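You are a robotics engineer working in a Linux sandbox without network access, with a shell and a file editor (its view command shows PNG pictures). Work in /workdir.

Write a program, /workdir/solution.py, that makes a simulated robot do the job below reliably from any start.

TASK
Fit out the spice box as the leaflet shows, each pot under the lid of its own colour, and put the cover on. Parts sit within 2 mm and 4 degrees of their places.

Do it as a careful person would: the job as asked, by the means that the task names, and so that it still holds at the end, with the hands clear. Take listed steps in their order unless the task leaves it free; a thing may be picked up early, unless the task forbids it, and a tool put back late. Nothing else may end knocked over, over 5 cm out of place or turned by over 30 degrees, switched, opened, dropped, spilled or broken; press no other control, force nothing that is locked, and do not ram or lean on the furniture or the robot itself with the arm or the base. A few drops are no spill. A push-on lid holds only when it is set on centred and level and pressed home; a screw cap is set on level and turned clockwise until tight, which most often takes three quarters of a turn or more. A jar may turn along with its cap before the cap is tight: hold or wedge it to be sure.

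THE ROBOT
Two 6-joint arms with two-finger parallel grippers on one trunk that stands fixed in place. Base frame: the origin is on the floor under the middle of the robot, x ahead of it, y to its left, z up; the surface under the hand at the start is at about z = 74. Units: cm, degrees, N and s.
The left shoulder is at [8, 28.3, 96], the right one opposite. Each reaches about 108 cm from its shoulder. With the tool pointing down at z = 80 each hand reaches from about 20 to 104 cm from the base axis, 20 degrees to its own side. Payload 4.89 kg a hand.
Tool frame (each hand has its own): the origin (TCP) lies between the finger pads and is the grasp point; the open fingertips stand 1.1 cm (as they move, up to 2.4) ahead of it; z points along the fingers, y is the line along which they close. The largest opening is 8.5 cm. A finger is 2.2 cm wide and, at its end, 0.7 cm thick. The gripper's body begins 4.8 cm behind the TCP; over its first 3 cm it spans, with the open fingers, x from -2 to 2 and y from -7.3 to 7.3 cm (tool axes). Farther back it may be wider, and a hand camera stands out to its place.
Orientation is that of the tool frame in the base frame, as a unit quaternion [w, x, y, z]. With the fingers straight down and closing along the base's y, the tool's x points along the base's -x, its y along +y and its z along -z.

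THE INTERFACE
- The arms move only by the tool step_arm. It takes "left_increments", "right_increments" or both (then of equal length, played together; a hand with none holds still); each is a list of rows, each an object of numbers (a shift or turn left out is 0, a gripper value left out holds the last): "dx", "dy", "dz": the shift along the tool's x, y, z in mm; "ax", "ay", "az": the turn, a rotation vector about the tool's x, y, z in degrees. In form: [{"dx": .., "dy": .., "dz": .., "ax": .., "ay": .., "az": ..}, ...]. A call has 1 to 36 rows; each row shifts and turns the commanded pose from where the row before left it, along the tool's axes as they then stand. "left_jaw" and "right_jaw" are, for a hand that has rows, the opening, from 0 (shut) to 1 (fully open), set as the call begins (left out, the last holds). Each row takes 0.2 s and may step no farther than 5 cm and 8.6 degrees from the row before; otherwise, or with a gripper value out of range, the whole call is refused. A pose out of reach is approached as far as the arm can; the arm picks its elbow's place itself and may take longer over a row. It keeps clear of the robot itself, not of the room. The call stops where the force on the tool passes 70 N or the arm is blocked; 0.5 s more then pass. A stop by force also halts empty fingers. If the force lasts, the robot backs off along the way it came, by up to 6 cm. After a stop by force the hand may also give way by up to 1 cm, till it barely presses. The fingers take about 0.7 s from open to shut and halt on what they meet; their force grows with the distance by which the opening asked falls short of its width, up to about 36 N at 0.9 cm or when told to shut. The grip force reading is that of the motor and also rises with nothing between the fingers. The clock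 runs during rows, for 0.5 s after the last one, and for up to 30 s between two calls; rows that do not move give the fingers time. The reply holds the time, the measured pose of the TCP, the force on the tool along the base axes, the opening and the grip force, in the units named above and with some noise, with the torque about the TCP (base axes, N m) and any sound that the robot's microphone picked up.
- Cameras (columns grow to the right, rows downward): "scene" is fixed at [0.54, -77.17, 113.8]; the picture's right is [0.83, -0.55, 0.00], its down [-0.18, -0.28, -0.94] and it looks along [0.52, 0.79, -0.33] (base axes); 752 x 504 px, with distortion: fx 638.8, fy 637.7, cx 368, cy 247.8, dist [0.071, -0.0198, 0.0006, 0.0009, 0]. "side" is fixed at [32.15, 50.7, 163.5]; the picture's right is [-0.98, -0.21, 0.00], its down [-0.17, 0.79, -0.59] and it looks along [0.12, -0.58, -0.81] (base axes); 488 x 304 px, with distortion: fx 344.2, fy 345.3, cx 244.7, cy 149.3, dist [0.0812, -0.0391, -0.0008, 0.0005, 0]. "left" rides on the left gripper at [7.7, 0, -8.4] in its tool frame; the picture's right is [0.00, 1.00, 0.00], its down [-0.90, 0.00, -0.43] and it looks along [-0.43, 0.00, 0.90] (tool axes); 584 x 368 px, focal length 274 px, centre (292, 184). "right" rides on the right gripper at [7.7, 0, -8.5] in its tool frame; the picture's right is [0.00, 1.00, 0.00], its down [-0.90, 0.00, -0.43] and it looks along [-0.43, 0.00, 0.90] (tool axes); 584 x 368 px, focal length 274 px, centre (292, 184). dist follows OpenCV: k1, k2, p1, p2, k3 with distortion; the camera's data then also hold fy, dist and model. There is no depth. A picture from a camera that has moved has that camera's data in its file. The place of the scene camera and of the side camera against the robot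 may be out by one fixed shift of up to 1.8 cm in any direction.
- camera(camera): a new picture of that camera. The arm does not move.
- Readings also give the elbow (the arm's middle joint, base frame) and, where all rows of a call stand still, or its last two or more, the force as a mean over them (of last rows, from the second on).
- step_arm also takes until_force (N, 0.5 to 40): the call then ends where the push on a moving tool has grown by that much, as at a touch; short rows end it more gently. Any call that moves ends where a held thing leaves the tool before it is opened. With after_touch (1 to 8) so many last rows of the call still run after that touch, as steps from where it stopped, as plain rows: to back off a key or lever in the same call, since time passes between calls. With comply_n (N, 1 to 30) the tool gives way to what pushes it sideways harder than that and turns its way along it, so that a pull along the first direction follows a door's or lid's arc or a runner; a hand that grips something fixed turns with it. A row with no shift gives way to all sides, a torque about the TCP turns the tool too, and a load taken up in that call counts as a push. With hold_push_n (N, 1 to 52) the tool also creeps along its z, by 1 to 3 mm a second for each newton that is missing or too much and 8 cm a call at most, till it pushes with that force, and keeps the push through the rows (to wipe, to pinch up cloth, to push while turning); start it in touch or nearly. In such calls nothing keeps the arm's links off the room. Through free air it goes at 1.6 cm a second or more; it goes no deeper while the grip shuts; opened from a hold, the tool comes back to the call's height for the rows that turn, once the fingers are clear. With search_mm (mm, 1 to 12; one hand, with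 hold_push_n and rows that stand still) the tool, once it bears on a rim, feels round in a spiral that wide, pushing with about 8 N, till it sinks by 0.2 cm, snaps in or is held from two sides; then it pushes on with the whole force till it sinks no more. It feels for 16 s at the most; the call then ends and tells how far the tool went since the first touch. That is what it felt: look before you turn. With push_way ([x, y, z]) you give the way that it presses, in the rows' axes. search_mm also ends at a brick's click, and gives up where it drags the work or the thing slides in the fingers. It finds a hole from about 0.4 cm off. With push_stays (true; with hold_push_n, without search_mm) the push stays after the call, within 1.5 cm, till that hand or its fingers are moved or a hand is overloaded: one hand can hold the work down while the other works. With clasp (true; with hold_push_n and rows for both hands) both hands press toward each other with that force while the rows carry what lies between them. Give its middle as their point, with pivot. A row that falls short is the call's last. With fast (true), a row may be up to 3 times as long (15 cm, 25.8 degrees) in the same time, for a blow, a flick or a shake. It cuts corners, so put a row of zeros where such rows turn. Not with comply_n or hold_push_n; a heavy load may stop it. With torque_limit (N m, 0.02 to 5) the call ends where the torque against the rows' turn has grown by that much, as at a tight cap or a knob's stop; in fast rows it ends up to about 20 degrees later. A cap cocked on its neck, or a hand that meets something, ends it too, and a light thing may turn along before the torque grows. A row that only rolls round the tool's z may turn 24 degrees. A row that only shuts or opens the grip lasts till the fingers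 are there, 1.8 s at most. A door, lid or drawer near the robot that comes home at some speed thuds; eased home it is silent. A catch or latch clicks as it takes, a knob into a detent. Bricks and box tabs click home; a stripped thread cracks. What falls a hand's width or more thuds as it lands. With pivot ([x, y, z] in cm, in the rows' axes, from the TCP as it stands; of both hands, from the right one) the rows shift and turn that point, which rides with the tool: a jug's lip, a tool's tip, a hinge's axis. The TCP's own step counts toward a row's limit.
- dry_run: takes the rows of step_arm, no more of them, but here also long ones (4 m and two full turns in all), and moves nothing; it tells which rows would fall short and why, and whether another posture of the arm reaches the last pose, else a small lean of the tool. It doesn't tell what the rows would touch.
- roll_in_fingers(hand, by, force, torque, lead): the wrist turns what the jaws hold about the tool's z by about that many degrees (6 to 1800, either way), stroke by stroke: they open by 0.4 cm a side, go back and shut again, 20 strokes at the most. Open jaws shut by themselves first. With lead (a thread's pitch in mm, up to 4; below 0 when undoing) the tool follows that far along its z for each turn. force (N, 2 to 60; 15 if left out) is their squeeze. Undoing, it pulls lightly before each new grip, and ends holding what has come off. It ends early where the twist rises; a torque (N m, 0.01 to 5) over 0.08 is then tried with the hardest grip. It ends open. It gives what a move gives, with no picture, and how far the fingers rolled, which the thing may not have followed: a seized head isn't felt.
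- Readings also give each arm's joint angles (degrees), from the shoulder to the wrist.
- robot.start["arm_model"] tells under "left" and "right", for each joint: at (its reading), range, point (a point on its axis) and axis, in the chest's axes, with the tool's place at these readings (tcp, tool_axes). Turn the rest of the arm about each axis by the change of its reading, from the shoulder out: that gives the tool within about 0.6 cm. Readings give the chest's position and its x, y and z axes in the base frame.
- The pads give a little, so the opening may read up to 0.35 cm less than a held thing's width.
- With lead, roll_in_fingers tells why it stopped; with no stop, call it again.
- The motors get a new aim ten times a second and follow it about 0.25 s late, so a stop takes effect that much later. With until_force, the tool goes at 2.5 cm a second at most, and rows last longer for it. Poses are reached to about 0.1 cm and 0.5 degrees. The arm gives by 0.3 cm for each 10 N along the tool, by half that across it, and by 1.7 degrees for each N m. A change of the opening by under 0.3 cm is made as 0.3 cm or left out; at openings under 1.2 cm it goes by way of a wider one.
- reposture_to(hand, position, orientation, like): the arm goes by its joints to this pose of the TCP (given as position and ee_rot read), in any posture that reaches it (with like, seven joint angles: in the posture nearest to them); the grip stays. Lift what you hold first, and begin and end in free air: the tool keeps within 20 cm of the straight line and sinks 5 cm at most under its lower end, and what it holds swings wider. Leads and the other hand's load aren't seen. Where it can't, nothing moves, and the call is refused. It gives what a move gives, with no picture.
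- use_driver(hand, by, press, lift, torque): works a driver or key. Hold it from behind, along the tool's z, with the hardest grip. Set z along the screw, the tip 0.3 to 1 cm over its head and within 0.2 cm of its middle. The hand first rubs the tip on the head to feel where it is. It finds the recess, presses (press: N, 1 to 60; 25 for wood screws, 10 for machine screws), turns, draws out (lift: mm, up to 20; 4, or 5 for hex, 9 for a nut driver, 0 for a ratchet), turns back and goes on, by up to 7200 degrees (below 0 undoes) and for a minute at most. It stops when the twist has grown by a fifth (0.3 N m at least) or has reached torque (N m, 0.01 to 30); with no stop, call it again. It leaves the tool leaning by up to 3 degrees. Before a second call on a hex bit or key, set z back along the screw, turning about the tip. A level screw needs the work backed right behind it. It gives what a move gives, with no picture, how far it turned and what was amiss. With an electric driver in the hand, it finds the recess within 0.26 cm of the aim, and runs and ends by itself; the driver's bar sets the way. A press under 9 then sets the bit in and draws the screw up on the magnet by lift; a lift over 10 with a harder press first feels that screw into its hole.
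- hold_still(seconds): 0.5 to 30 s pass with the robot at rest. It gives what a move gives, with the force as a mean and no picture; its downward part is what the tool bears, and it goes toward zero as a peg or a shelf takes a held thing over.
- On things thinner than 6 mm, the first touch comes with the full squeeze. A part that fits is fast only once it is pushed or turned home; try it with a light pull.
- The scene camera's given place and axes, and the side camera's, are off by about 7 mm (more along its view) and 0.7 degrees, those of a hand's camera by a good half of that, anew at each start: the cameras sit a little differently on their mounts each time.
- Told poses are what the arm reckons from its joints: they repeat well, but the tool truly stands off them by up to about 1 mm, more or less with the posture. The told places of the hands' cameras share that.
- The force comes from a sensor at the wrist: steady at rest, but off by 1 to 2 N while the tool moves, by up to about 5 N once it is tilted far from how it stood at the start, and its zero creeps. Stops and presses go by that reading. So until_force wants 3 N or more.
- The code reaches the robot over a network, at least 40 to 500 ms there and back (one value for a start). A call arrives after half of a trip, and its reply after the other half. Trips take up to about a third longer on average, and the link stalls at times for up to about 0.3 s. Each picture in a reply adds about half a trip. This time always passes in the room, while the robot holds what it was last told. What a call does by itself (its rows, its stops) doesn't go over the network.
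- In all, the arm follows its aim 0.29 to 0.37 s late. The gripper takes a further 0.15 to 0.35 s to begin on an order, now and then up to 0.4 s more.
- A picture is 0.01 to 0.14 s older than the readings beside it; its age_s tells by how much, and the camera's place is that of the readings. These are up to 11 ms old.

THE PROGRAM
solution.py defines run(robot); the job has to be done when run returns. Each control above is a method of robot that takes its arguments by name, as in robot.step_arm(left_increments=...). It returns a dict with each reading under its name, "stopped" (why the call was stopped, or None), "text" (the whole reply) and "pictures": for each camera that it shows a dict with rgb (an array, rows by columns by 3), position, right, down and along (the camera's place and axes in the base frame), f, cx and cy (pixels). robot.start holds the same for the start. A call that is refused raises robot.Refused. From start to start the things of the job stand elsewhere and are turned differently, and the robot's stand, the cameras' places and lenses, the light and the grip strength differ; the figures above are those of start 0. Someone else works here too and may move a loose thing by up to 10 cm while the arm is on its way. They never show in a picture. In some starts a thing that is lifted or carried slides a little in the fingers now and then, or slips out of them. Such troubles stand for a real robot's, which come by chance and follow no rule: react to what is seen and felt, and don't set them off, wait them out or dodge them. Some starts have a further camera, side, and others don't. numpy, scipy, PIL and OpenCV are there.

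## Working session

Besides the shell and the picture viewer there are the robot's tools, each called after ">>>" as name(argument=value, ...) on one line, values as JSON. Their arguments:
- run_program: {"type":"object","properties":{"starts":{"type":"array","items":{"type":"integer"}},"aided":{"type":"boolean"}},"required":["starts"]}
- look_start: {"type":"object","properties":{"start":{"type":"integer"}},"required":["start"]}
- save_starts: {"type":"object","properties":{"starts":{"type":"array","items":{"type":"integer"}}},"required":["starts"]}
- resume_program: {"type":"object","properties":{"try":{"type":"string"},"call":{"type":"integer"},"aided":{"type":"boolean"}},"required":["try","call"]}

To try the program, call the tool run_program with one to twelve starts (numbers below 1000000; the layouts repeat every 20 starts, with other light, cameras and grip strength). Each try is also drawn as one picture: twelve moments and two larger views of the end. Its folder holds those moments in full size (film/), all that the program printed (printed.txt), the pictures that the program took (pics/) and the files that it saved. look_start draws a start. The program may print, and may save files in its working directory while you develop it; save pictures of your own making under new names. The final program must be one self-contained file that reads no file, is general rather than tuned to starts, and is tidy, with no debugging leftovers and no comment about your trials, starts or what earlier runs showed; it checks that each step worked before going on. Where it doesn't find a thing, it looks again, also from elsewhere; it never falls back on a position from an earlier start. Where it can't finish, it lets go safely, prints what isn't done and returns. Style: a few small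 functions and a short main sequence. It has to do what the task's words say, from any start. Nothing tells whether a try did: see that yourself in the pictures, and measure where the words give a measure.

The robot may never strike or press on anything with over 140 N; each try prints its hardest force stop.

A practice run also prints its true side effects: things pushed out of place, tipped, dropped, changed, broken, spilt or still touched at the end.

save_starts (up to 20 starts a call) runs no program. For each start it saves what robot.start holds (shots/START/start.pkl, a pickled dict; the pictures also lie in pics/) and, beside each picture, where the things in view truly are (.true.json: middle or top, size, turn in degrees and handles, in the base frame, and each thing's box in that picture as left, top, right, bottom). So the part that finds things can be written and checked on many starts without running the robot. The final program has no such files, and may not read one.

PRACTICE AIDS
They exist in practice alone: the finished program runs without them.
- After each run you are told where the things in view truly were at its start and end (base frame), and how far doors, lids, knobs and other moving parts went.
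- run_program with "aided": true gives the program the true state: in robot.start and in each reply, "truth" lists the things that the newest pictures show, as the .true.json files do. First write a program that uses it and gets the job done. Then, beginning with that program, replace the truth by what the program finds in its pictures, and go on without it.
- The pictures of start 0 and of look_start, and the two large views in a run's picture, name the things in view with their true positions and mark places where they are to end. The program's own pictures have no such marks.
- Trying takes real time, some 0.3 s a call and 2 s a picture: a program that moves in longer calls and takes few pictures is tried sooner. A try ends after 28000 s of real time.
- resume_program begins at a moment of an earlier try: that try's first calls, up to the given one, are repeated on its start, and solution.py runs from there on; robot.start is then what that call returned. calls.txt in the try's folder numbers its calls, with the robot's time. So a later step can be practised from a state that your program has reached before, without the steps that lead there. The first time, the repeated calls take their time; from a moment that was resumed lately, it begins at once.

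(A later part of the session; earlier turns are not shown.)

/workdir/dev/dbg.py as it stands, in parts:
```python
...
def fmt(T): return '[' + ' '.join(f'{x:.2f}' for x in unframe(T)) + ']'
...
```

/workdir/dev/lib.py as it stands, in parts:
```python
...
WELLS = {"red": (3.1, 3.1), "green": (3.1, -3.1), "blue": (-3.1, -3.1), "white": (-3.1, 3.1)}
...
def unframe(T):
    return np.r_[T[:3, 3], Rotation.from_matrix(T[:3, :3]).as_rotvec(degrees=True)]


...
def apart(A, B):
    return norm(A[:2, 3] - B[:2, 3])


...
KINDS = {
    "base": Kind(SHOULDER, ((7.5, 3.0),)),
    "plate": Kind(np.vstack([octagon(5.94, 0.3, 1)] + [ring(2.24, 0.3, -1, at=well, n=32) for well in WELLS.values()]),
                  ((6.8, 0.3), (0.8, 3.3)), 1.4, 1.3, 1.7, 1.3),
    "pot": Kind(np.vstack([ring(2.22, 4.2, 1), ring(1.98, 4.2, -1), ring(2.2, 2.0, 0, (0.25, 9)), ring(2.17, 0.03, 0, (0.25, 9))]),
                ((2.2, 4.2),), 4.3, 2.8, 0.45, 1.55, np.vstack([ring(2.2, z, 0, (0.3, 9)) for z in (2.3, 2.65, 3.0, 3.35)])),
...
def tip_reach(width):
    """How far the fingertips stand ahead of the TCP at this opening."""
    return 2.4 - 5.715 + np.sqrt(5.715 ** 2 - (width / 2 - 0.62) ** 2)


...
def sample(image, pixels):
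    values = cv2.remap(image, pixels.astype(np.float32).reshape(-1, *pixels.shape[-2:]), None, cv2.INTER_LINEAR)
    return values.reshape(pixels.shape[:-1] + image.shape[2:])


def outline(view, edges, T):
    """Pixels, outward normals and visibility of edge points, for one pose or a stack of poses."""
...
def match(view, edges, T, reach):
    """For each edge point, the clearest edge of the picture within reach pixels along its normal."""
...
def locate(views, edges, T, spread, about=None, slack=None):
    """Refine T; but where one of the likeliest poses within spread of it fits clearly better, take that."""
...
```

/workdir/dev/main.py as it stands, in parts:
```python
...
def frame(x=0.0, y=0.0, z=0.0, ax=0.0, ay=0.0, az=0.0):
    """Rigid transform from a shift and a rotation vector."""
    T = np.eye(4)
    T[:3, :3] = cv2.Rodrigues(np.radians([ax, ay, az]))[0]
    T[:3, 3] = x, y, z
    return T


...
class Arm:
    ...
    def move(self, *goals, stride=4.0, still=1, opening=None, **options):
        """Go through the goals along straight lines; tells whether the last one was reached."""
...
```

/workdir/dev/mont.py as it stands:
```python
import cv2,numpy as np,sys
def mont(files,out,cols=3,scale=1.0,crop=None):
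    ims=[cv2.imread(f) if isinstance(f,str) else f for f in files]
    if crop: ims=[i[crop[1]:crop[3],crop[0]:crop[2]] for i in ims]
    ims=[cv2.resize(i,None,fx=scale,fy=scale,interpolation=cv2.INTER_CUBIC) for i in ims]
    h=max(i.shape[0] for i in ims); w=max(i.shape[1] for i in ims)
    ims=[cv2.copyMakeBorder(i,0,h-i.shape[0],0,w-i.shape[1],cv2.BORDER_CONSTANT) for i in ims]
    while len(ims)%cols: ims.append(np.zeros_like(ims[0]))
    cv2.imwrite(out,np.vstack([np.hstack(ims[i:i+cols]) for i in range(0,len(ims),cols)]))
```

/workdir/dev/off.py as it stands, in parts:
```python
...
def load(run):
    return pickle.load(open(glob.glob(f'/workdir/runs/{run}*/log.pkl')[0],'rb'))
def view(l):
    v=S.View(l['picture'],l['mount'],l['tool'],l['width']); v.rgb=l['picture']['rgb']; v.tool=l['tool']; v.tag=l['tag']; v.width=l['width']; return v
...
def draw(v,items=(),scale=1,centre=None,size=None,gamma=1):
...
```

View /workdir/pics/a.png

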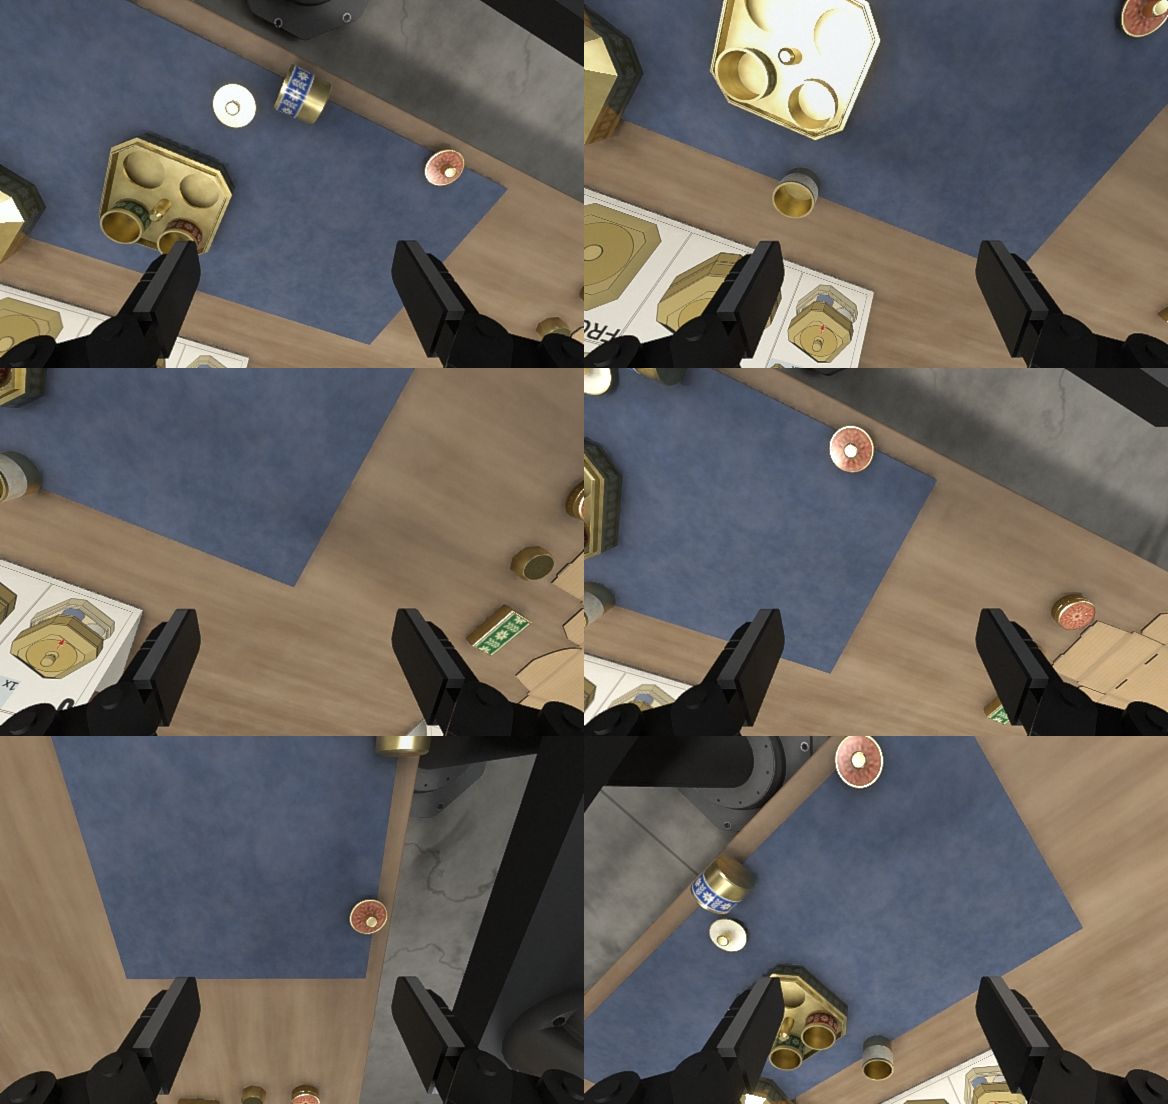

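```bash
cd /workdir/dev; cat > exp_slip.txt <<'E'

def run(robot):
    arm = Arm(robot, "left")
    arm.move(opening=4.1, still=8)
    print('grip', arm.width, arm.reply['left_gripper_force'], fmt(arm.pose))
    for i in range(7):
        ok = arm.move(frame(z=1.2) @ arm.aim, still=0)
        print(i, arm.reply['time_s'], fmt(arm.pose), arm.width, arm.reply['left_gripper_force'], arm.reply['left_wrist_force'], arm.reply['stopped'])
        if arm.reply['stopped']: print(arm.reply['text']); break
    for i in range(3):
        r = robot.camera(camera="left")
        print([t for t in r['truth'] if 'pot' in t['name'] and 'blue' in t['name']])
    robot.hold_still(seconds=2)
    r = robot.camera(camera="scene")
    print([t for t in r['truth'] if 'pot' in t['name']])
E
cat main.py dbg.py exp_slip.txt > ../solution.py
```

```text
(no output)
```

>>> resume_program(try="008_start28", call=153, aided=true)

```text
start 28: the program ran to its end; ended at 305 s after 12 calls; force stops 0; side effects: none; picture: runs/009_start28/film.png
truly, at the start (base frame, cm): well plate middle [49.3, 36.5, 76.5], turned -17.0 degrees; red spice pot middle [29.6, -18.8, 76.8], turned 66.0 degrees; red pot lid middle [31.5, 27.5, 76.0], turned 156.0 degrees; green spice pot middle [44.9, -18.3, 77.0], turned 86.0 degrees; green pot lid middle [31.5, -33.2, 76.0], turned 0.0 degrees; blue spice pot middle [31.1, 16.0, 77.0], turned -77.0 degrees; blue pot lid middle [43.4, -36.6, 76.0], turned 77.0 degrees; white spice pot middle [61.7, 4.7, 77.0], turned -165.0 degrees; white pot lid middle [35.1, 3.4, 76.0], turned -151.0 degrees; spice box cover middle [58.9, -21.3, 78.4], turned 73.0 degrees; spice box base middle [48.5, 0.0, 76.4], turned -90.0 degrees; blue felt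 board middle [46.5, 0.0, 74.4], turned -90.0 degrees; green trinket case middle [57.0, 66.0, 74.8], turned -96.0 degrees; spice box leaflet middle [83.6, -1.2, 87.3], turned -91.0 degrees
truly, at the end (base frame, cm): well plate middle [48.5, 0.0, 78.2], turned 0.0 degrees; red spice pot middle [51.6, 3.2, 77.4], turned 107.0 degrees; red pot lid middle [31.5, 27.5, 76.0], turned 156.0 degrees; green spice pot middle [51.6, -3.0, 77.4], turned 41.0 degrees; green pot lid middle [31.5, -33.2, 76.0], turned 0.0 degrees; blue spice pot middle [31.1, 21.7, 77.1], turned -1.0 degrees; blue pot lid middle [43.4, -36.6, 76.0], turned 77.0 degrees; white spice pot middle [61.7, 4.7, 77.0], turned -165.0 degrees; white pot lid middle [35.1, 3.4, 76.0], turned -151.0 degrees; spice box cover middle [58.9, -21.3, 78.4], turned 73.0 degrees; blue felt board middle [46.5, 0.0, 74.4], turned -90.0 degrees; spice box base middle [48.5, 0.0, 76.4], turned -90.0 degrees
, 24.4]
left_elbow: [1.31, 43.41, 138.19]
right_position: [44.98, -51.98, 105.06]
right_ee_rot: [0.0, -0.002, 1.0, -0.003]
right_wrist_force: [0.6, 0.1, 0.6]
right_torque: [-0.02, 0.11, 0.01]
right_width: 8.51
right_gripper_force: 0.1
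right_joint angles: [-33.6, -14.3, 0.0, 115.9, 101.8, 90.3, -33.9]
right_elbow: [-2.31, -35.59, 137.19]
left joints allow a turn about the tool's z of: [200.0, -150.0]
chest position: [0.02, -0.01, 96.01]
chest axes: [[1.0, 0.0, 0.0], [0.0, 1.0, 0.0], [0.0, 0.0, 1.0]]
stopped in row 1 (left hand): the held thing left the tool; the commanded pose is now the measured one
[{'name': 'blue spice pot', 'centre': [31.1, 21.7, 77.1], 'size': [4.4, 4.4, 4.2], 'yaw': -1.0, 'tilt': 90, 'foot_top_z': [74.4, 79.8]}, {'name': 'blue pot lid', 'centre': [43.4, -36.6, 76.0], 'size': [4.4, 4.4, 2.2], 'yaw': 77.0, 'tilt': 0, 'foot_top_z': [74.9, 77.1]}]
[{'name': 'blue spice pot', 'centre': [31.1, 21.7, 77.1], 'size': [4.4, 4.4, 4.2], 'yaw': -1.0, 'tilt': 90, 'foot_top_z': [74.4, 79.8]}, {'name': 'blue pot lid', 'centre': [43.4, -36.6, 76.0], 'size': [4.4, 4.4, 2.2], 'yaw': 77.0, 'tilt': 0, 'foot_top_z': [74.9, 77.1]}]
[{'name': 'blue spice pot', 'centre': [31.1, 21.7, 77.1], 'size': [4.4, 4.4, 4.2], 'yaw': -1.0, 'tilt': 90, 'foot_top_z': [74.4, 79.8]}, {'name': 'blue pot lid', 'centre': [43.4, -36.6, 76.0], 'size': [4.4, 4.4, 2.2], 'yaw': 77.0, 'tilt': 0, 'foot_top_z': [74.9, 77.1]}]
[{'name': 'red spice pot', 'centre': [51.6, 3.2, 77.4], 'size': [4.4, 4.4, 4.2], 'yaw': 107.0, 'tilt': 0, 'foot_top_z': [75.3, 79.5]}, {'name': 'red pot lid', 'centre': [31.5, 27.5, 76.0], 'size': [4.4, 4.4, 2.2], 'yaw': 156.0, 'tilt': 0, 'foot_top_z': [74.9, 77.1]}, {'name': 'green spice pot', 'centre': [51.6, -3.0, 77.4], 'size': [4.4, 4.4, 4.2], 'yaw': 41.0, 'tilt': 0, 'foot_top_z': [75.3, 79.5]}, {'name': 'green pot lid', 'centre': [31.5, -33.2, 76.0], 'size': [4.4, 4.4, 2.2], 'yaw': 0.0, 'tilt': 0, 'foot_top_z': [74.9, 77.1]}, {'name': 'blue spice pot', 'centre': [31.1, 21.7, 77.1], 'size': [4.4, 4.4, 4.2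], 'yaw': -1.0, 'tilt': 90, 'foot_top_z': [74.4, 79.8]}, {'name': 'blue pot lid', 'centre': [43.4, -36.6, 76.0], 'size': [4.4, 4.4, 2.2], 'yaw': 77.0, 'tilt': 0, 'foot_top_z': [74.9, 77.1]}, {'name': 'white spice pot', 'centre': [61.7, 4.7, 77.0], 'size': [4.4, 4.4, 4.2], 'yaw': -165.0, 'tilt': 0, 'foot_top_z': [74.9, 79.1]}, {'name': 'white pot lid', 'centre': [35.1, 3.4, 76.0], 'size': [4.4, 4.4, 2.2], 'yaw': -151.0, 'tilt': 0, 'foot_top_z': [74.9, 77.1]}]
```

```bash
cd /workdir; cut -c1-220 runs/009_start28/printed.txt | head -40; cat runs/009_start28/calls.txt | tail -14
```

```text
grip 4.4 19.5 [31.15 16.02 79.70 -0.18 179.54 -0.18]
0 295.2 [31.15 16.04 80.82 -0.18 179.54 -0.18] 4.4 19.8 [0.2, 0.4, 0.1] None
1 296.3 [31.12 16.03 82.06 -0.18 179.54 -0.18] 4.4 19.1 [0.1, 0.1, 0.0] None
2 297.4 [31.13 16.02 83.24 -0.18 179.43 -0.18] 4.4 19.7 [0.1, 0.4, 0.0] None
3 298.4 [31.11 16.04 84.42 -0.18 179.54 -0.18] 4.4 19.4 [0.1, 0.7, -0.8] None
4 299.5 [31.09 16.06 85.65 -0.18 179.54 -0.18] 4.4 18.9 [0.5, -0.5, -0.5] None
5 300.9 [31.11 16.07 86.88 -0.18 179.43 -0.36] 3.97 0.0 [-0.5, -0.1, -0.2] stopped in row 1 (left hand): the held thing left the tool; the commanded pose is now the measured one
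time_s: 300.9
left_position: [31.11, 16.07, 86.88]
left_ee_rot: [0.005, -0.001, 1.0, -0.002]
left_wrist_force: [-0.5, -0.1, -0.2]
left_torque: [0.02, -0.07, -0.01]
left_width: 3.97
left_gripper_force: 0.0
left_joint angles: [24.2, -6.6, 0.0, 140.6, 134.6, 90.1, 24.4]
left_elbow: [1.31, 43.41, 138.19]
right_position: [44.98, -51.98, 105.06]
right_ee_rot: [0.0, -0.002, 1.0, -0.003]
right_wrist_force: [0.6, 0.1, 0.6]
right_torque: [-0.02, 0.11, 0.01]
right_width: 8.51
right_gripper_force: 0.1
right_joint angles: [-33.6, -14.3, 0.0, 115.9, 101.8, 90.3, -33.9]
right_elbow: [-2.31, -35.59, 137.19]
left joints allow a turn about the tool's z of: [200.0, -150.0]
chest position: [0.02, -0.01, 96.01]
chest axes: [[1.0, 0.0, 0.0], [0.0, 1.0, 0.0], [0.0, 0.0, 1.0]]
stopped in row 1 (left hand): the held thing left the tool; the commanded pose is now the measured one
[{'name': 'blue spice pot', 'centre': [31.1, 21.7, 77.1], 'size': [4.4, 4.4, 4.2], 'yaw': -1.0, 'tilt': 90, 'foot_top_z': [74.4, 79.8]}, {'name': 'blue pot lid', 'centre': [43.4, -36.6, 76.0], 'size': [4.4, 4.4, 2.2], 'y
[{'name': 'blue spice pot', 'centre': [31.1, 21.7, 77.1], 'size': [4.4, 4.4, 4.2], 'yaw': -1.0, 'tilt': 90, 'foot_top_z': [74.4, 79.8]}, {'name': 'blue pot lid', 'centre': [43.4, -36.6, 76.0], 'size': [4.4, 4.4, 2.2], 'y
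[{'name': 'blue spice pot', 'centre': [31.1, 21.7, 77.1], 'size': [4.4, 4.4, 4.2], 'yaw': -1.0, 'tilt': 90, 'foot_top_z': [74.4, 79.8]}, {'name': 'blue pot lid', 'centre': [43.4, -36.6, 76.0], 'size': [4.4, 4.4, 2.2], 'y
[{'name': 'red spice pot', 'centre': [51.6, 3.2, 77.4], 'size': [4.4, 4.4, 4.2], 'yaw': 107.0, 'tilt': 0, 'foot_top_z': [75.3, 79.5]}, {'name': 'red pot lid', 'centre': [31.5, 27.5, 76.0], 'size': [4.4, 4.4, 2.2], 'yaw':
152 287.7 s camera
153 290.9 s step_arm
154 294.2 s step_arm
155 295.2 s step_arm
156 296.3 s step_arm
157 297.4 s step_arm
158 298.4 s step_arm
159 299.5 s step_arm
160 300.9 s step_arm
161 301.2 s camera
162 301.6 s camera
163 301.9 s camera
164 304.8 s hold_still
165 305.0 s camera
```

View /workdir/runs/009_start28/film.png

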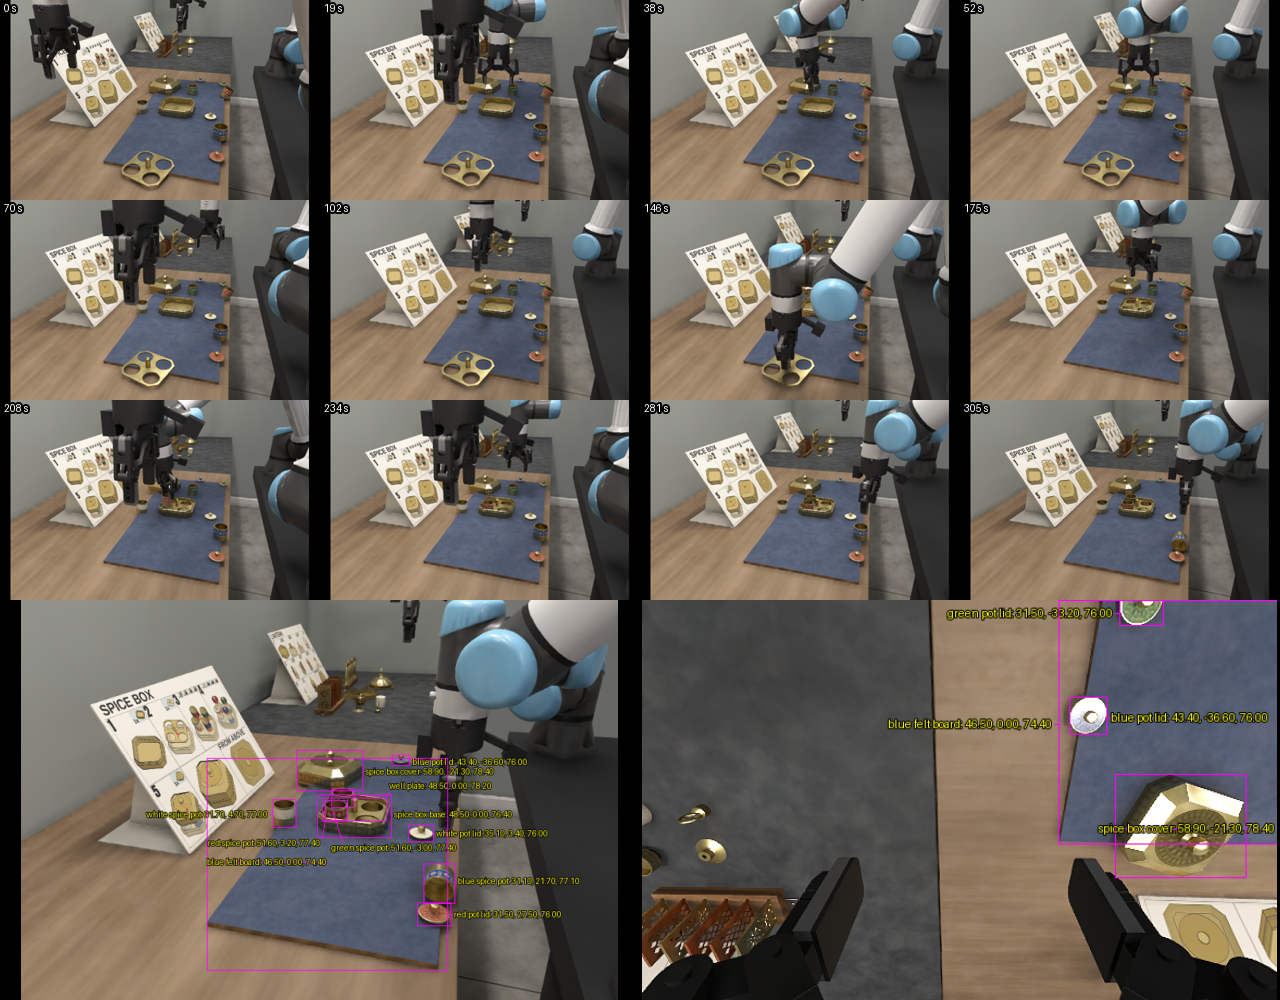

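```bash
cd /workdir/dev; cat > lidset.py <<'E'
from off import *
import re
def events(run):
    out=[];step=None
    for line in open(glob.glob(f'/workdir/runs/{run}*/notes.txt')[0]):
        w=line.split()
        if len(w)<3 or not re.match(r'p-?\d+',w[1]): continue
        p=int(w[1][1:])
        if w[2]=='STEP': step=(w[3],w[4])
        vec=[np.array(list(map(float,m.split()))) for m in re.findall(r'\[([-\d. e]+)\]',line)]
        out.append((p,step,w[2],vec,line.strip()))
    return out
E
python3 - <<'E'
from lidset import *
ims=[]
for run in ('008_start22','008_start27','008_start33'):
    L=load(run); ev=events(run); done=set()
    for i,(p,step,kind,vec,line) in enumerate(ev):
        if kind=='sits' and step[0]=='lid' and step not in done:
            done.add(step)
            T=S.frame(*ev[i-1][3][0])
            for q in (p-1,p):
                v=view(L[q]); ims.append(draw(v,[],3,T[:3,3]+[0,0,1],96))
mont(ims,'/workdir/pics/a.png',6)
E
```

```text
(no output)
```

View /workdir/pics/a.png

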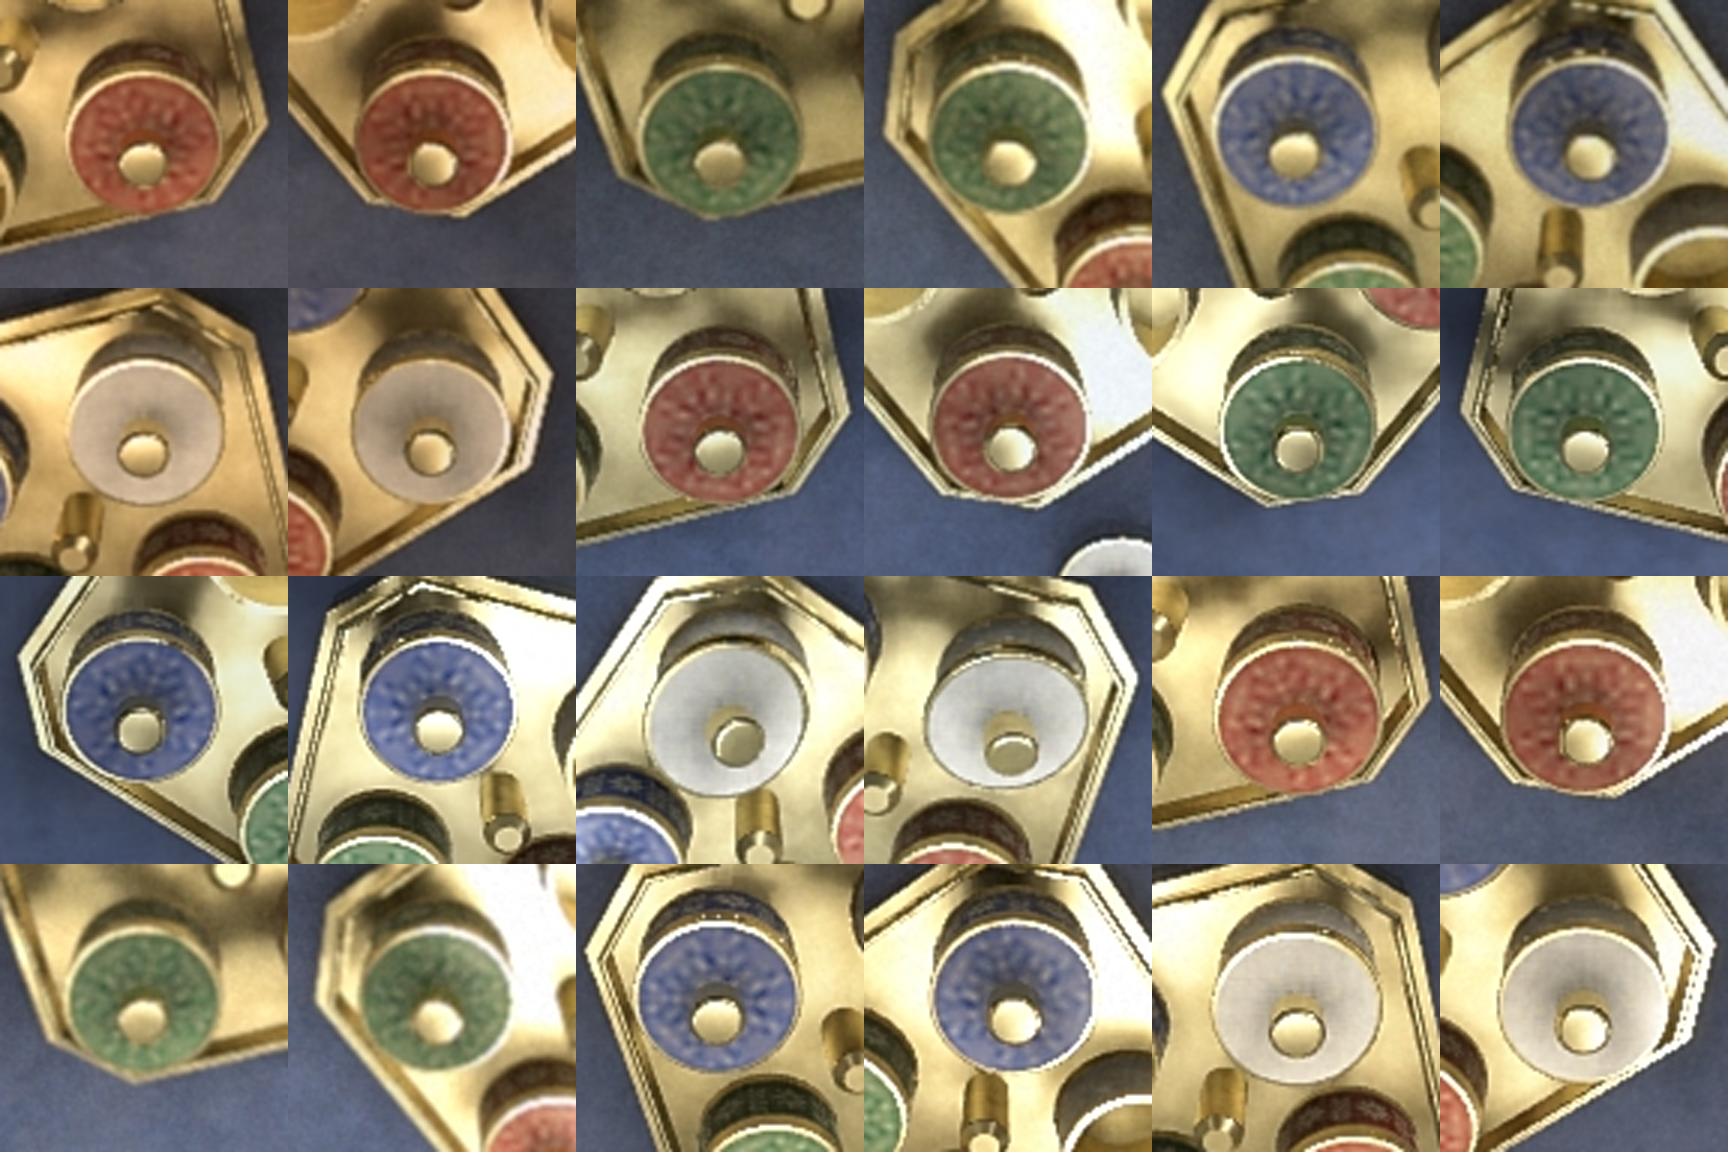

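```bash
cd /workdir/dev; cat > lidev.py <<'E'
from lidset import *
box=[];felt=[];hand=[]
for run in ('007_start20','008_start22','008_start27','008_start33'):
    L=load(run); ev=events(run); first=True
    for i,(p,step,kind,vec,line) in enumerate(ev):
        if step is None or step[0]!='lid': continue
        if kind=='STEP': first=True
        if kind=='inspect':
            T=S.frame(*vec[0]); vs=[view(L[p-1]),view(L[p])]
            base=L[p]['base']; seat=base@S.frame(*S.WELLS[step[1]],4.03)
            if S.apart(T,seat)<1: box.append((run[4:]+step[1],vs,seat))
            elif abs(T[2,3]-74.9)<0.6 and T[2,2]>.99: felt.append((run[4:]+step[1],vs,S.frame(*T[:2,3],74.9)))
        if kind=='hold' and first:
            first=False; v=view(L[p]); hand.append((run[4:]+step[1],[v],v.tool@L[p]['hold']))
def show(name,edges,verbose=False):
    for label,data in (('box',box),('felt',felt),('hand',hand)):
        rows=[]
        for tag,vs,T in data:
            about=T@S.frame(z=0.9)
            if label=='hand':
                about=vs[0].tool@S.frame(z=S.tip_reach(1.4)-.6)
                F,s=S.locate(vs,edges,T,(0.25,0.06,0.3,1,8,4),about,(0.02,0.1,0.1,0.5,2,3))
            else: F,s=S.locate(vs,edges,T,(.3,.3,.3,6,6,3),about)
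            d=S.unframe(inv(about)@F@inv(T)@about); rows.append(np.r_[d[:5],s])
            if verbose: print('   ',label,tag,rows[-1])
        r=np.array(rows); print(name,label,len(r),'med',np.median(r,0),'q85',np.quantile(abs(r[:,:5]),.85,0),'max',abs(r[:,:5]).max(0),'smin',r[:,5].min().round(2))
ring=S.ring
knob=ring(0.68,2.08,0,(-9,0.1),n=20)
if __name__=='__main__':
    show('A',S.KINDS['lid'].edges)
    show('B',np.vstack([ring(2.2,.87,1),ring(2.03,.97,-1),knob]))
    show('C',np.vstack([ring(2.03,.97,0),knob,ring(.58,1.1,0,(.3,9),n=16)]))
    show('D',np.vstack([ring(2.2,.87,1,(0.1,9)),ring(2.03,.97,-1),knob]))
    show('E',np.vstack([ring(2.2,.87,1,(0.1,9)),ring(2.03,.97,0,(-9,0.1)),ring(2.03,.97,-1,(0.1,9)),knob]))
E
python3 lidev.py
```

```text
Traceback (most recent call last):
  File "/workdir/dev/lidev.py", line 10, in <module>
    base=L[p]['base']; seat=base@S.frame(*S.WELLS[step[1]],4.03)
         ~~~~^^^^^^^^
KeyError: 'base'
```

```bash
cd /workdir/dev; sed -i "s/('007_start20','008_start22'/('008_start22'/" lidev.py; python3 lidev.py
```

```text
A box 16 med [-0.02 -0.   -0.05  0.37  0.67  0.63] q85 [0.09 0.06 0.17 3.61 8.37] max [ 0.12  0.09  0.36  4.94 11.92] smin 0.45
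A felt 10 med [ 0.   -0.    0.03 -0.03  0.12  0.89] q85 [0.04 0.02 0.16 1.04 2.26] max [0.04 0.02 0.18 1.21 2.62] smin 0.84
A hand 17 med [-0.    0.   -0.03 -0.    0.01  0.84] q85 [0.12 0.15 0.19 0.87 4.  ] max [ 0.26  0.19  0.34  2.37 10.56] smin 0.56
B box 16 med [ 0.02  0.01 -0.1  -0.13  0.04  0.7 ] q85 [0.07 0.06 0.16 1.54 4.  ] max [0.1  0.09 0.21 4.02 9.79] smin 0.53
B felt 10 med [ 0.02 -0.   -0.04  0.19  0.21  0.86] q85 [0.04 0.01 0.19 0.82 1.91] max [0.05 0.01 0.21 1.87 2.41] smin 0.67
B hand 17 med [-0.   -0.   -0.02 -0.    0.07  0.64] q85 [0.07 0.13 0.14 0.38 1.15] max [0.22 0.18 0.26 1.75 3.08] smin 0.39
C box 16 med [ 0.04 -0.01 -0.1  -0.75 -4.19  0.7 ] q85 [0.13 0.06 0.13 2.24 5.37] max [ 0.18  0.17  0.27  7.9  10.7 ] smin 0.5
C felt 10 med [-0.19 -0.07  0.37  2.43 -4.78  0.63] q85 [0.21 0.09 0.51 3.15 6.03] max [0.23 0.1  0.56 3.84 6.54] smin 0.56
C hand 17 med [ 0.22 -0.   -0.26 -0.01  0.26  0.8 ] q85 [0.35 0.13 0.46 1.38 3.22] max [0.45 0.15 0.62 2.9  9.67] smin 0.6
D box 16 med [ 0.03 -0.   -0.1  -0.67 -0.71  0.81] q85 [0.09 0.06 0.14 1.45 4.64] max [0.11 0.09 0.19 2.92 7.69] smin 0.6
D felt 10 med [ 0.03 -0.   -0.09 -0.05  1.22  0.84] q85 [0.03 0.02 0.22 2.01 2.68] max [0.08 0.03 0.26 2.91 4.34] smin 0.56
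D hand 17 med [-0.    0.   -0.   -0.01  0.05  0.65] q85 [0.03 0.13 0.05 0.04 1.54] max [0.12 0.17 0.18 0.57 8.34] smin 0.32
E box 16 med [ 0.04  0.   -0.06 -0.32 -2.91  0.77] q85 [0.1  0.07 0.1  1.78 5.31] max [ 0.11  0.15  0.28  8.74 11.26] smin 0.67
E felt 10 med [ 0.04 -0.    0.04  2.01 -5.07  0.75] q85 [0.06 0.02 0.15 2.72 6.57] max [0.06 0.03 0.17 3.37 7.44] smin 0.7
E hand 17 med [-0.   -0.   -0.02 -0.01 -0.12  0.54] q85 [0.06 0.13 0.12 0.27 1.34] max [0.23 0.19 0.36 0.63 1.83] smin 0.29
```

```bash
cd /workdir/dev; python3 - <<'E'
from lidev import *
B=np.vstack([ring(2.2,.87,1),ring(2.03,.97,-1),knob])
D=np.vstack([ring(2.2,.87,1,(0.1,9)),ring(2.03,.97,-1),knob])
show('D',D,True)
ims=[]
for tag,vs,T in hand:
    ims.append(draw(vs[0],[],2,T[:3,3]+[0,0,1],140))
mont(ims,'/workdir/pics/a.png',6)
E
```

```text
    box start22red [ 0.02  0.01 -0.14 -0.63  0.92  0.79]
    box start22green [ 0.06  0.04 -0.1  -0.28  1.84  0.83]
    box start22blue [-0.03  0.06 -0.1  -1.26 -2.14  0.86]
    box start22blue [ 0.05  0.02 -0.12 -1.33 -2.8   0.85]
    box start22white [-0.05 -0.06  0.09 -1.26 -4.29  0.71]
    box start27red [-0.04 -0.06 -0.12 -0.54  1.14  0.88]
    box start27green [ 0.05  0.02 -0.12  0.12 -0.01  0.81]
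    box start27blue [-0.06  0.09 -0.08 -1.16 -4.21  0.88]
    box start27white [ 0.01 -0.03  0.12 -2.92  7.69  0.6 ]
    box start27white [ 0.04 -0.05  0.03  0.28 -4.94  0.76]
    box start33red [ 0.01 -0.02 -0.12 -0.72  0.29  0.8 ]
    box start33green [-0.02  0.06 -0.19 -0.87 -1.19  0.81]
    box start33green [ 0.07  0.   -0.15  1.48  1.04  0.79]
    box start33blue [ 0.11 -0.   -0.08  0.79 -2.89  0.86]
    box start33blue [ 0.09 -0.01 -0.11 -0.32 -0.23  0.83]
    box start33white [ 0.09 -0.01 -0.01 -1.51 -4.76  0.71]
D box 16 med [ 0.03 -0.   -0.1  -0.67 -0.71  0.81] q85 [0.09 0.06 0.14 1.45 4.64] max [0.11 0.09 0.19 2.92 7.69] smin 0.6
    felt start22red [ 0.04 -0.01 -0.06 -0.95  1.24  0.82]
    felt start22green [ 0.03 -0.   -0.01 -0.23  2.46  0.88]
    felt start22white [ 0.08 -0.03  0.01 -2.34  0.82  0.56]
    felt start27red [ 0.02 -0.01 -0.22 -0.19  0.35  0.94]
    felt start27green [-0.03  0.   -0.07  0.1   1.21  0.76]
    felt start27green [ 0.02 -0.   -0.07  0.18  0.63  0.9 ]
    felt start27white [ 0.03  0.03 -0.21  2.91  4.34  0.63]
    felt start33red [ 0.01 -0.   -0.26 -0.91  0.53  0.86]
    felt start33green [ 0.03 -0.01 -0.14  1.39  1.24  0.8 ]
    felt start33blue [ 0.02 -0.01 -0.11  1.16  2.81  0.92]
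D felt 10 med [ 0.03 -0.   -0.09 -0.05  1.22  0.84] q85 [0.03 0.02 0.22 2.01 2.68] max [0.08 0.03 0.26 2.91 4.34] smin 0.56
    hand start22red [-0.    0.13 -0.   -0.02 -1.12  0.81]
    hand start22green [ 0.1  -0.01 -0.16  0.44  1.8   0.68]
    hand start22blue [-0.    0.    0.01 -0.01  0.66  0.59]
    hand start22blue [-0.    0.01 -0.02 -0.    0.09  0.55]
    hand start22white [-0.04  0.01  0.02 -0.57 -8.34  0.71]
    hand start27red [-0.   -0.08 -0.05  0.01 -0.7   0.58]
    hand start27green [-0.   -0.09 -0.01  0.    0.54  0.65]
    hand start27green [ 0.   -0.12  0.03  0.    0.05  0.66]
    hand start27blue [ 0.   -0.12  0.05  0.03  0.22  0.52]
    hand start27white [-0.12 -0.13  0.18 -0.03 -7.25  0.32]
    hand start27white [-0.   -0.1  -0.05  0.   -0.11  0.54]
    hand start33red [ 0.    0.16 -0.05 -0.05 -0.42  0.7 ]
    hand start33green [-0.   -0.   -0.02  0.01 -1.16  0.84]
    hand start33green [ 0.01  0.09  0.05 -0.02  0.23  0.62]
    hand start33green [-0.    0.1   0.01 -0.01  0.97  0.93]
    hand start33blue [-0.    0.05  0.01 -0.01 -0.2   0.74]
    hand start33white [-0.    0.17 -0.04 -0.03  0.46  0.55]
D hand 17 med [-0.    0.   -0.   -0.01  0.05  0.65] q85 [0.03 0.13 0.05 0.04 1.54] max [0.12 0.17 0.18 0.57 8.34] smin 0.32
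```

View /workdir/pics/a.png

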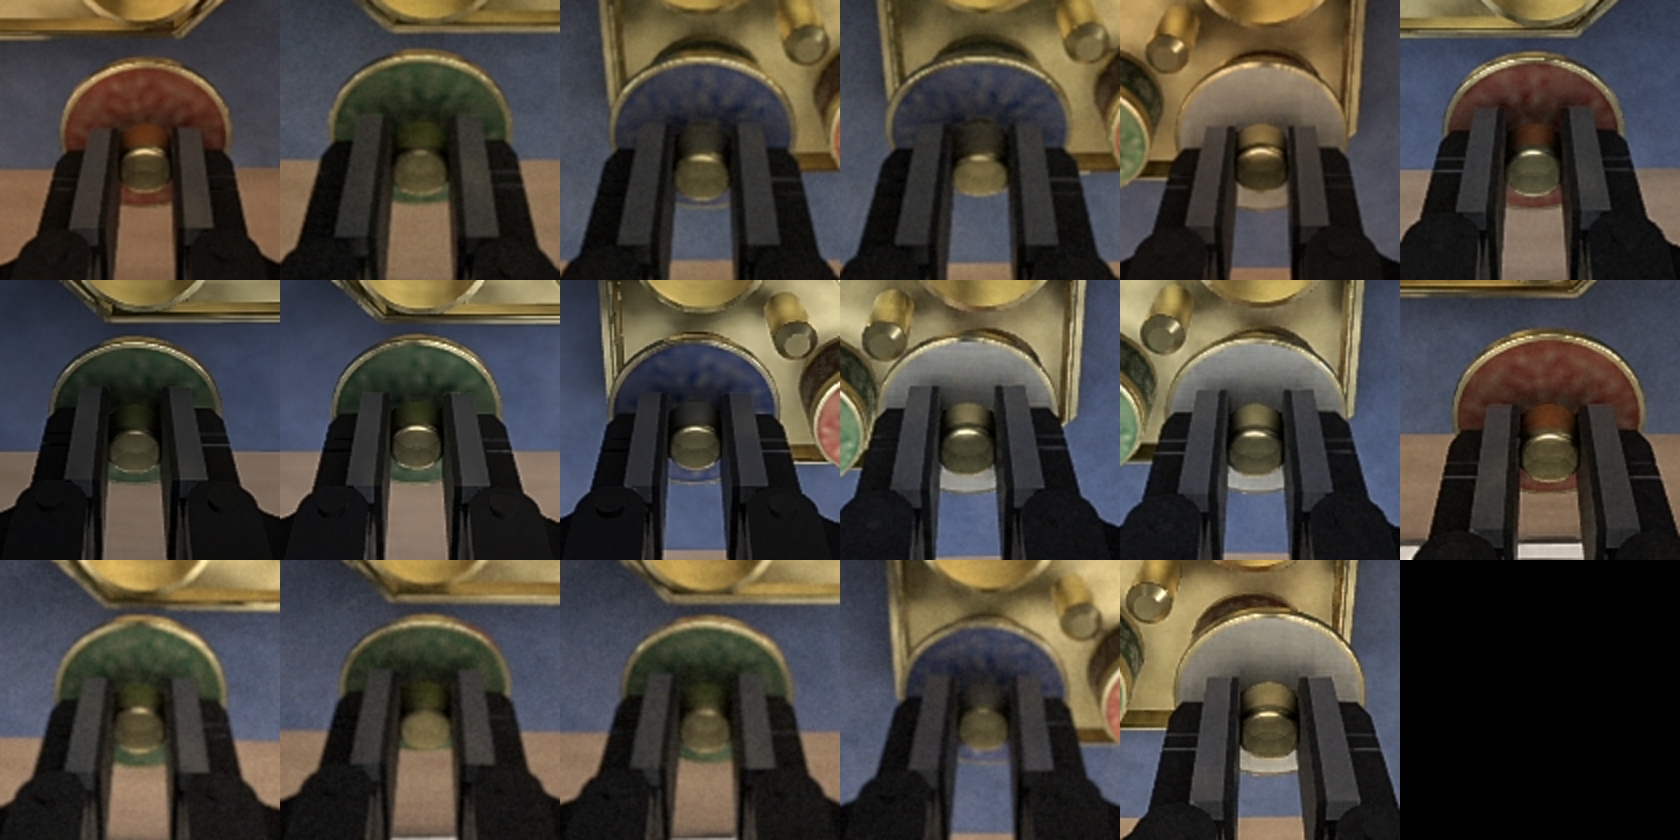

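```bash
cd /workdir/dev; cat > lidev2.py <<'E'
from lidev import *
K=[1.0]
def match(view, edges, T, reach):
    pixels, normal, seen = S.outline(view, edges, T)
    steps = np.arange(-reach - 1.0, reach + 1.01, 0.25)
    profile = S.sample(view.image, pixels[:, None] + steps[:, None] * normal[:, None])
    change, steps, sign = profile[:, 4:] - profile[:, :-4], steps[2:-2], edges[:, 6:7]
    lighter=change.mean(2); yellower=change@np.float32([.5,.5,-1])*K[0]
    strength = np.select([sign == 0, sign==2, sign==3], [np.sqrt((change ** 2).mean(2)), np.hypot(np.maximum(lighter,0),np.maximum(yellower,0)), yellower],-sign * lighter)
    best = (strength * np.exp(-0.5 * (steps / reach) ** 2)).argmax(1)
    peak = strength[np.arange(len(best)), best]
    weight = np.clip(strength - 0.6 * peak[:, None], 0, None) * (abs(steps - steps[best, None]) < 1.3)
    offset = (weight * steps).sum(1) / (weight.sum(1) + 1e-9)
    return pixels + offset[:, None] * normal, normal, seen & (peak > 4) & (abs(offset) < reach), seen, offset
S.match=match
if __name__=='__main__':
  for k in (1,2):
    K[0]=k
    show('D2 %d'%k,np.vstack([ring(2.2,.87,1,(0.1,9)),ring(2.03,.97,2),knob]))
    show('D3 %d'%k,np.vstack([ring(2.2,.87,1,(0.1,9)),ring(2.03,.97,3),knob]))
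    show('B2 %d'%k,np.vstack([ring(2.2,.87,1),ring(2.03,.97,2),knob]))
    show('P2 %d'%k,np.vstack([ring(2.03,.97,2),knob]))
E
python3 lidev2.py
```

```text
D2 1 box 16 med [ 0.02 -0.   -0.11 -0.7  -0.77  0.85] q85 [0.07 0.06 0.14 1.46 2.98] max [0.1  0.13 0.37 7.5  6.65] smin 0.72
D2 1 felt 10 med [ 0.03 -0.   -0.1  -0.01  1.29  0.84] q85 [0.03 0.02 0.22 2.03 2.54] max [0.07 0.03 0.25 2.69 3.73] smin 0.58
D2 1 hand 17 med [-0.   -0.   -0.02 -0.   -0.04  0.67] q85 [0.06 0.13 0.12 0.04 1.31] max [0.27 0.17 0.34 0.43 6.99] smin 0.36
D3 1 box 16 med [-0.02  0.   -0.07 -0.41 -0.34  0.77] q85 [0.08 0.08 0.14 2.5  2.88] max [0.19 0.14 0.35 8.27 8.99] smin 0.31
D3 1 felt 10 med [ 0.01  0.01 -0.13  1.54  1.83  0.48] q85 [0.05 0.02 0.15 3.27 4.77] max [0.07 0.03 0.16 5.66 6.96] smin 0.34
D3 1 hand 17 med [-0.    0.01 -0.03 -0.   -0.11  0.77] q85 [0.01 0.14 0.06 0.04 0.56] max [0.2  0.18 0.33 0.77 1.07] smin 0.31
B2 1 box 16 med [ 0.02  0.01 -0.11 -0.26 -0.25  0.72] q85 [0.08 0.06 0.13 1.01 2.9 ] max [0.09 0.1  0.34 4.05 9.36] smin 0.6
B2 1 felt 10 med [ 0.01 -0.   -0.03  0.19  0.22  0.87] q85 [0.04 0.01 0.19 0.53 1.87] max [0.05 0.01 0.2  1.9  2.48] smin 0.7
B2 1 hand 17 med [-0.    0.   -0.02 -0.01 -0.13  0.69] q85 [0.03 0.13 0.07 0.25 1.08] max [0.22 0.18 0.26 1.76 2.93] smin 0.42
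P2 1 box 16 med [ 0.02 -0.   -0.12 -0.49 -0.92  0.82] q85 [0.08 0.07 0.15 1.44 3.46] max [0.11 0.13 0.36 7.28 6.49] smin 0.7
P2 1 felt 10 med [ 0.03 -0.   -0.11 -0.16  1.16  0.84] q85 [0.04 0.01 0.24 1.75 2.81] max [0.11 0.02 0.28 2.21 4.41] smin 0.53
P2 1 hand 17 med [ 0.01 -0.   -0.02 -0.   -0.03  0.88] q85 [0.23 0.12 0.27 1.22 6.64] max [ 0.47  0.15  0.58  1.93 10.59] smin 0.4
D2 2 box 16 med [ 0.02  0.   -0.1  -0.64 -0.39  0.87] q85 [0.07 0.07 0.15 1.42 2.05] max [0.09 0.14 0.35 8.18 7.16] smin 0.78
D2 2 felt 10 med [ 0.02 -0.   -0.1   0.01  1.54  0.86] q85 [0.03 0.01 0.22 1.55 3.42] max [0.04 0.02 0.24 2.37 7.11] smin 0.78
D2 2 hand 17 med [-0.    0.   -0.01  0.   -0.13  0.66] q85 [0.01 0.13 0.06 0.04 1.08] max [0.04 0.17 0.16 2.39 6.26] smin 0.34
D3 2 box 16 med [ 0.    0.   -0.07 -0.55 -1.01  0.77] q85 [0.07 0.08 0.11 3.49 2.08] max [0.08 0.14 0.35 8.27 8.99] smin 0.34
D3 2 felt 10 med [ 0.01  0.   -0.14  0.82  2.88  0.58] q85 [0.07 0.03 0.19 2.35 6.05] max [0.18 0.08 0.21 3.27 6.83] smin 0.34
D3 2 hand 17 med [-0.    0.01 -0.02 -0.01  0.08  0.8 ] q85 [0.01 0.14 0.06 0.04 0.62] max [0.2  0.17 0.33 1.24 1.77] smin 0.31
B2 2 box 16 med [ 0.02  0.01 -0.1  -0.47 -0.16  0.73] q85 [0.07 0.06 0.13 1.   1.91] max [0.09 0.1  0.31 4.56 9.74] smin 0.61
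B2 2 felt 10 med [ 0.01 -0.   -0.03  0.26  0.26  0.89] q85 [0.04 0.01 0.19 0.87 1.95] max [0.04 0.01 0.2  1.9  2.89] smin 0.72
B2 2 hand 17 med [-0.    0.   -0.02  0.   -0.19  0.71] q85 [0.02 0.13 0.08 0.21 1.09] max [0.22 0.18 0.25 1.77 2.69] smin 0.39
P2 2 box 16 med [ 0.02 -0.   -0.12 -0.64 -0.62  0.85] q85 [0.08 0.07 0.15 1.12 2.4 ] max [0.09 0.15 0.36 8.1  7.13] smin 0.75
P2 2 felt 10 med [ 0.03 -0.   -0.12 -0.11  2.    0.85] q85 [0.04 0.02 0.22 1.71 3.47] max [0.05 0.02 0.27 2.5  6.8 ] smin 0.69
P2 2 hand 17 med [ 0.   -0.01 -0.01  0.   -0.18  0.88] q85 [0.19 0.13 0.25 1.48 1.04] max [0.34 0.17 0.43 1.92 8.3 ] smin 0.42
```

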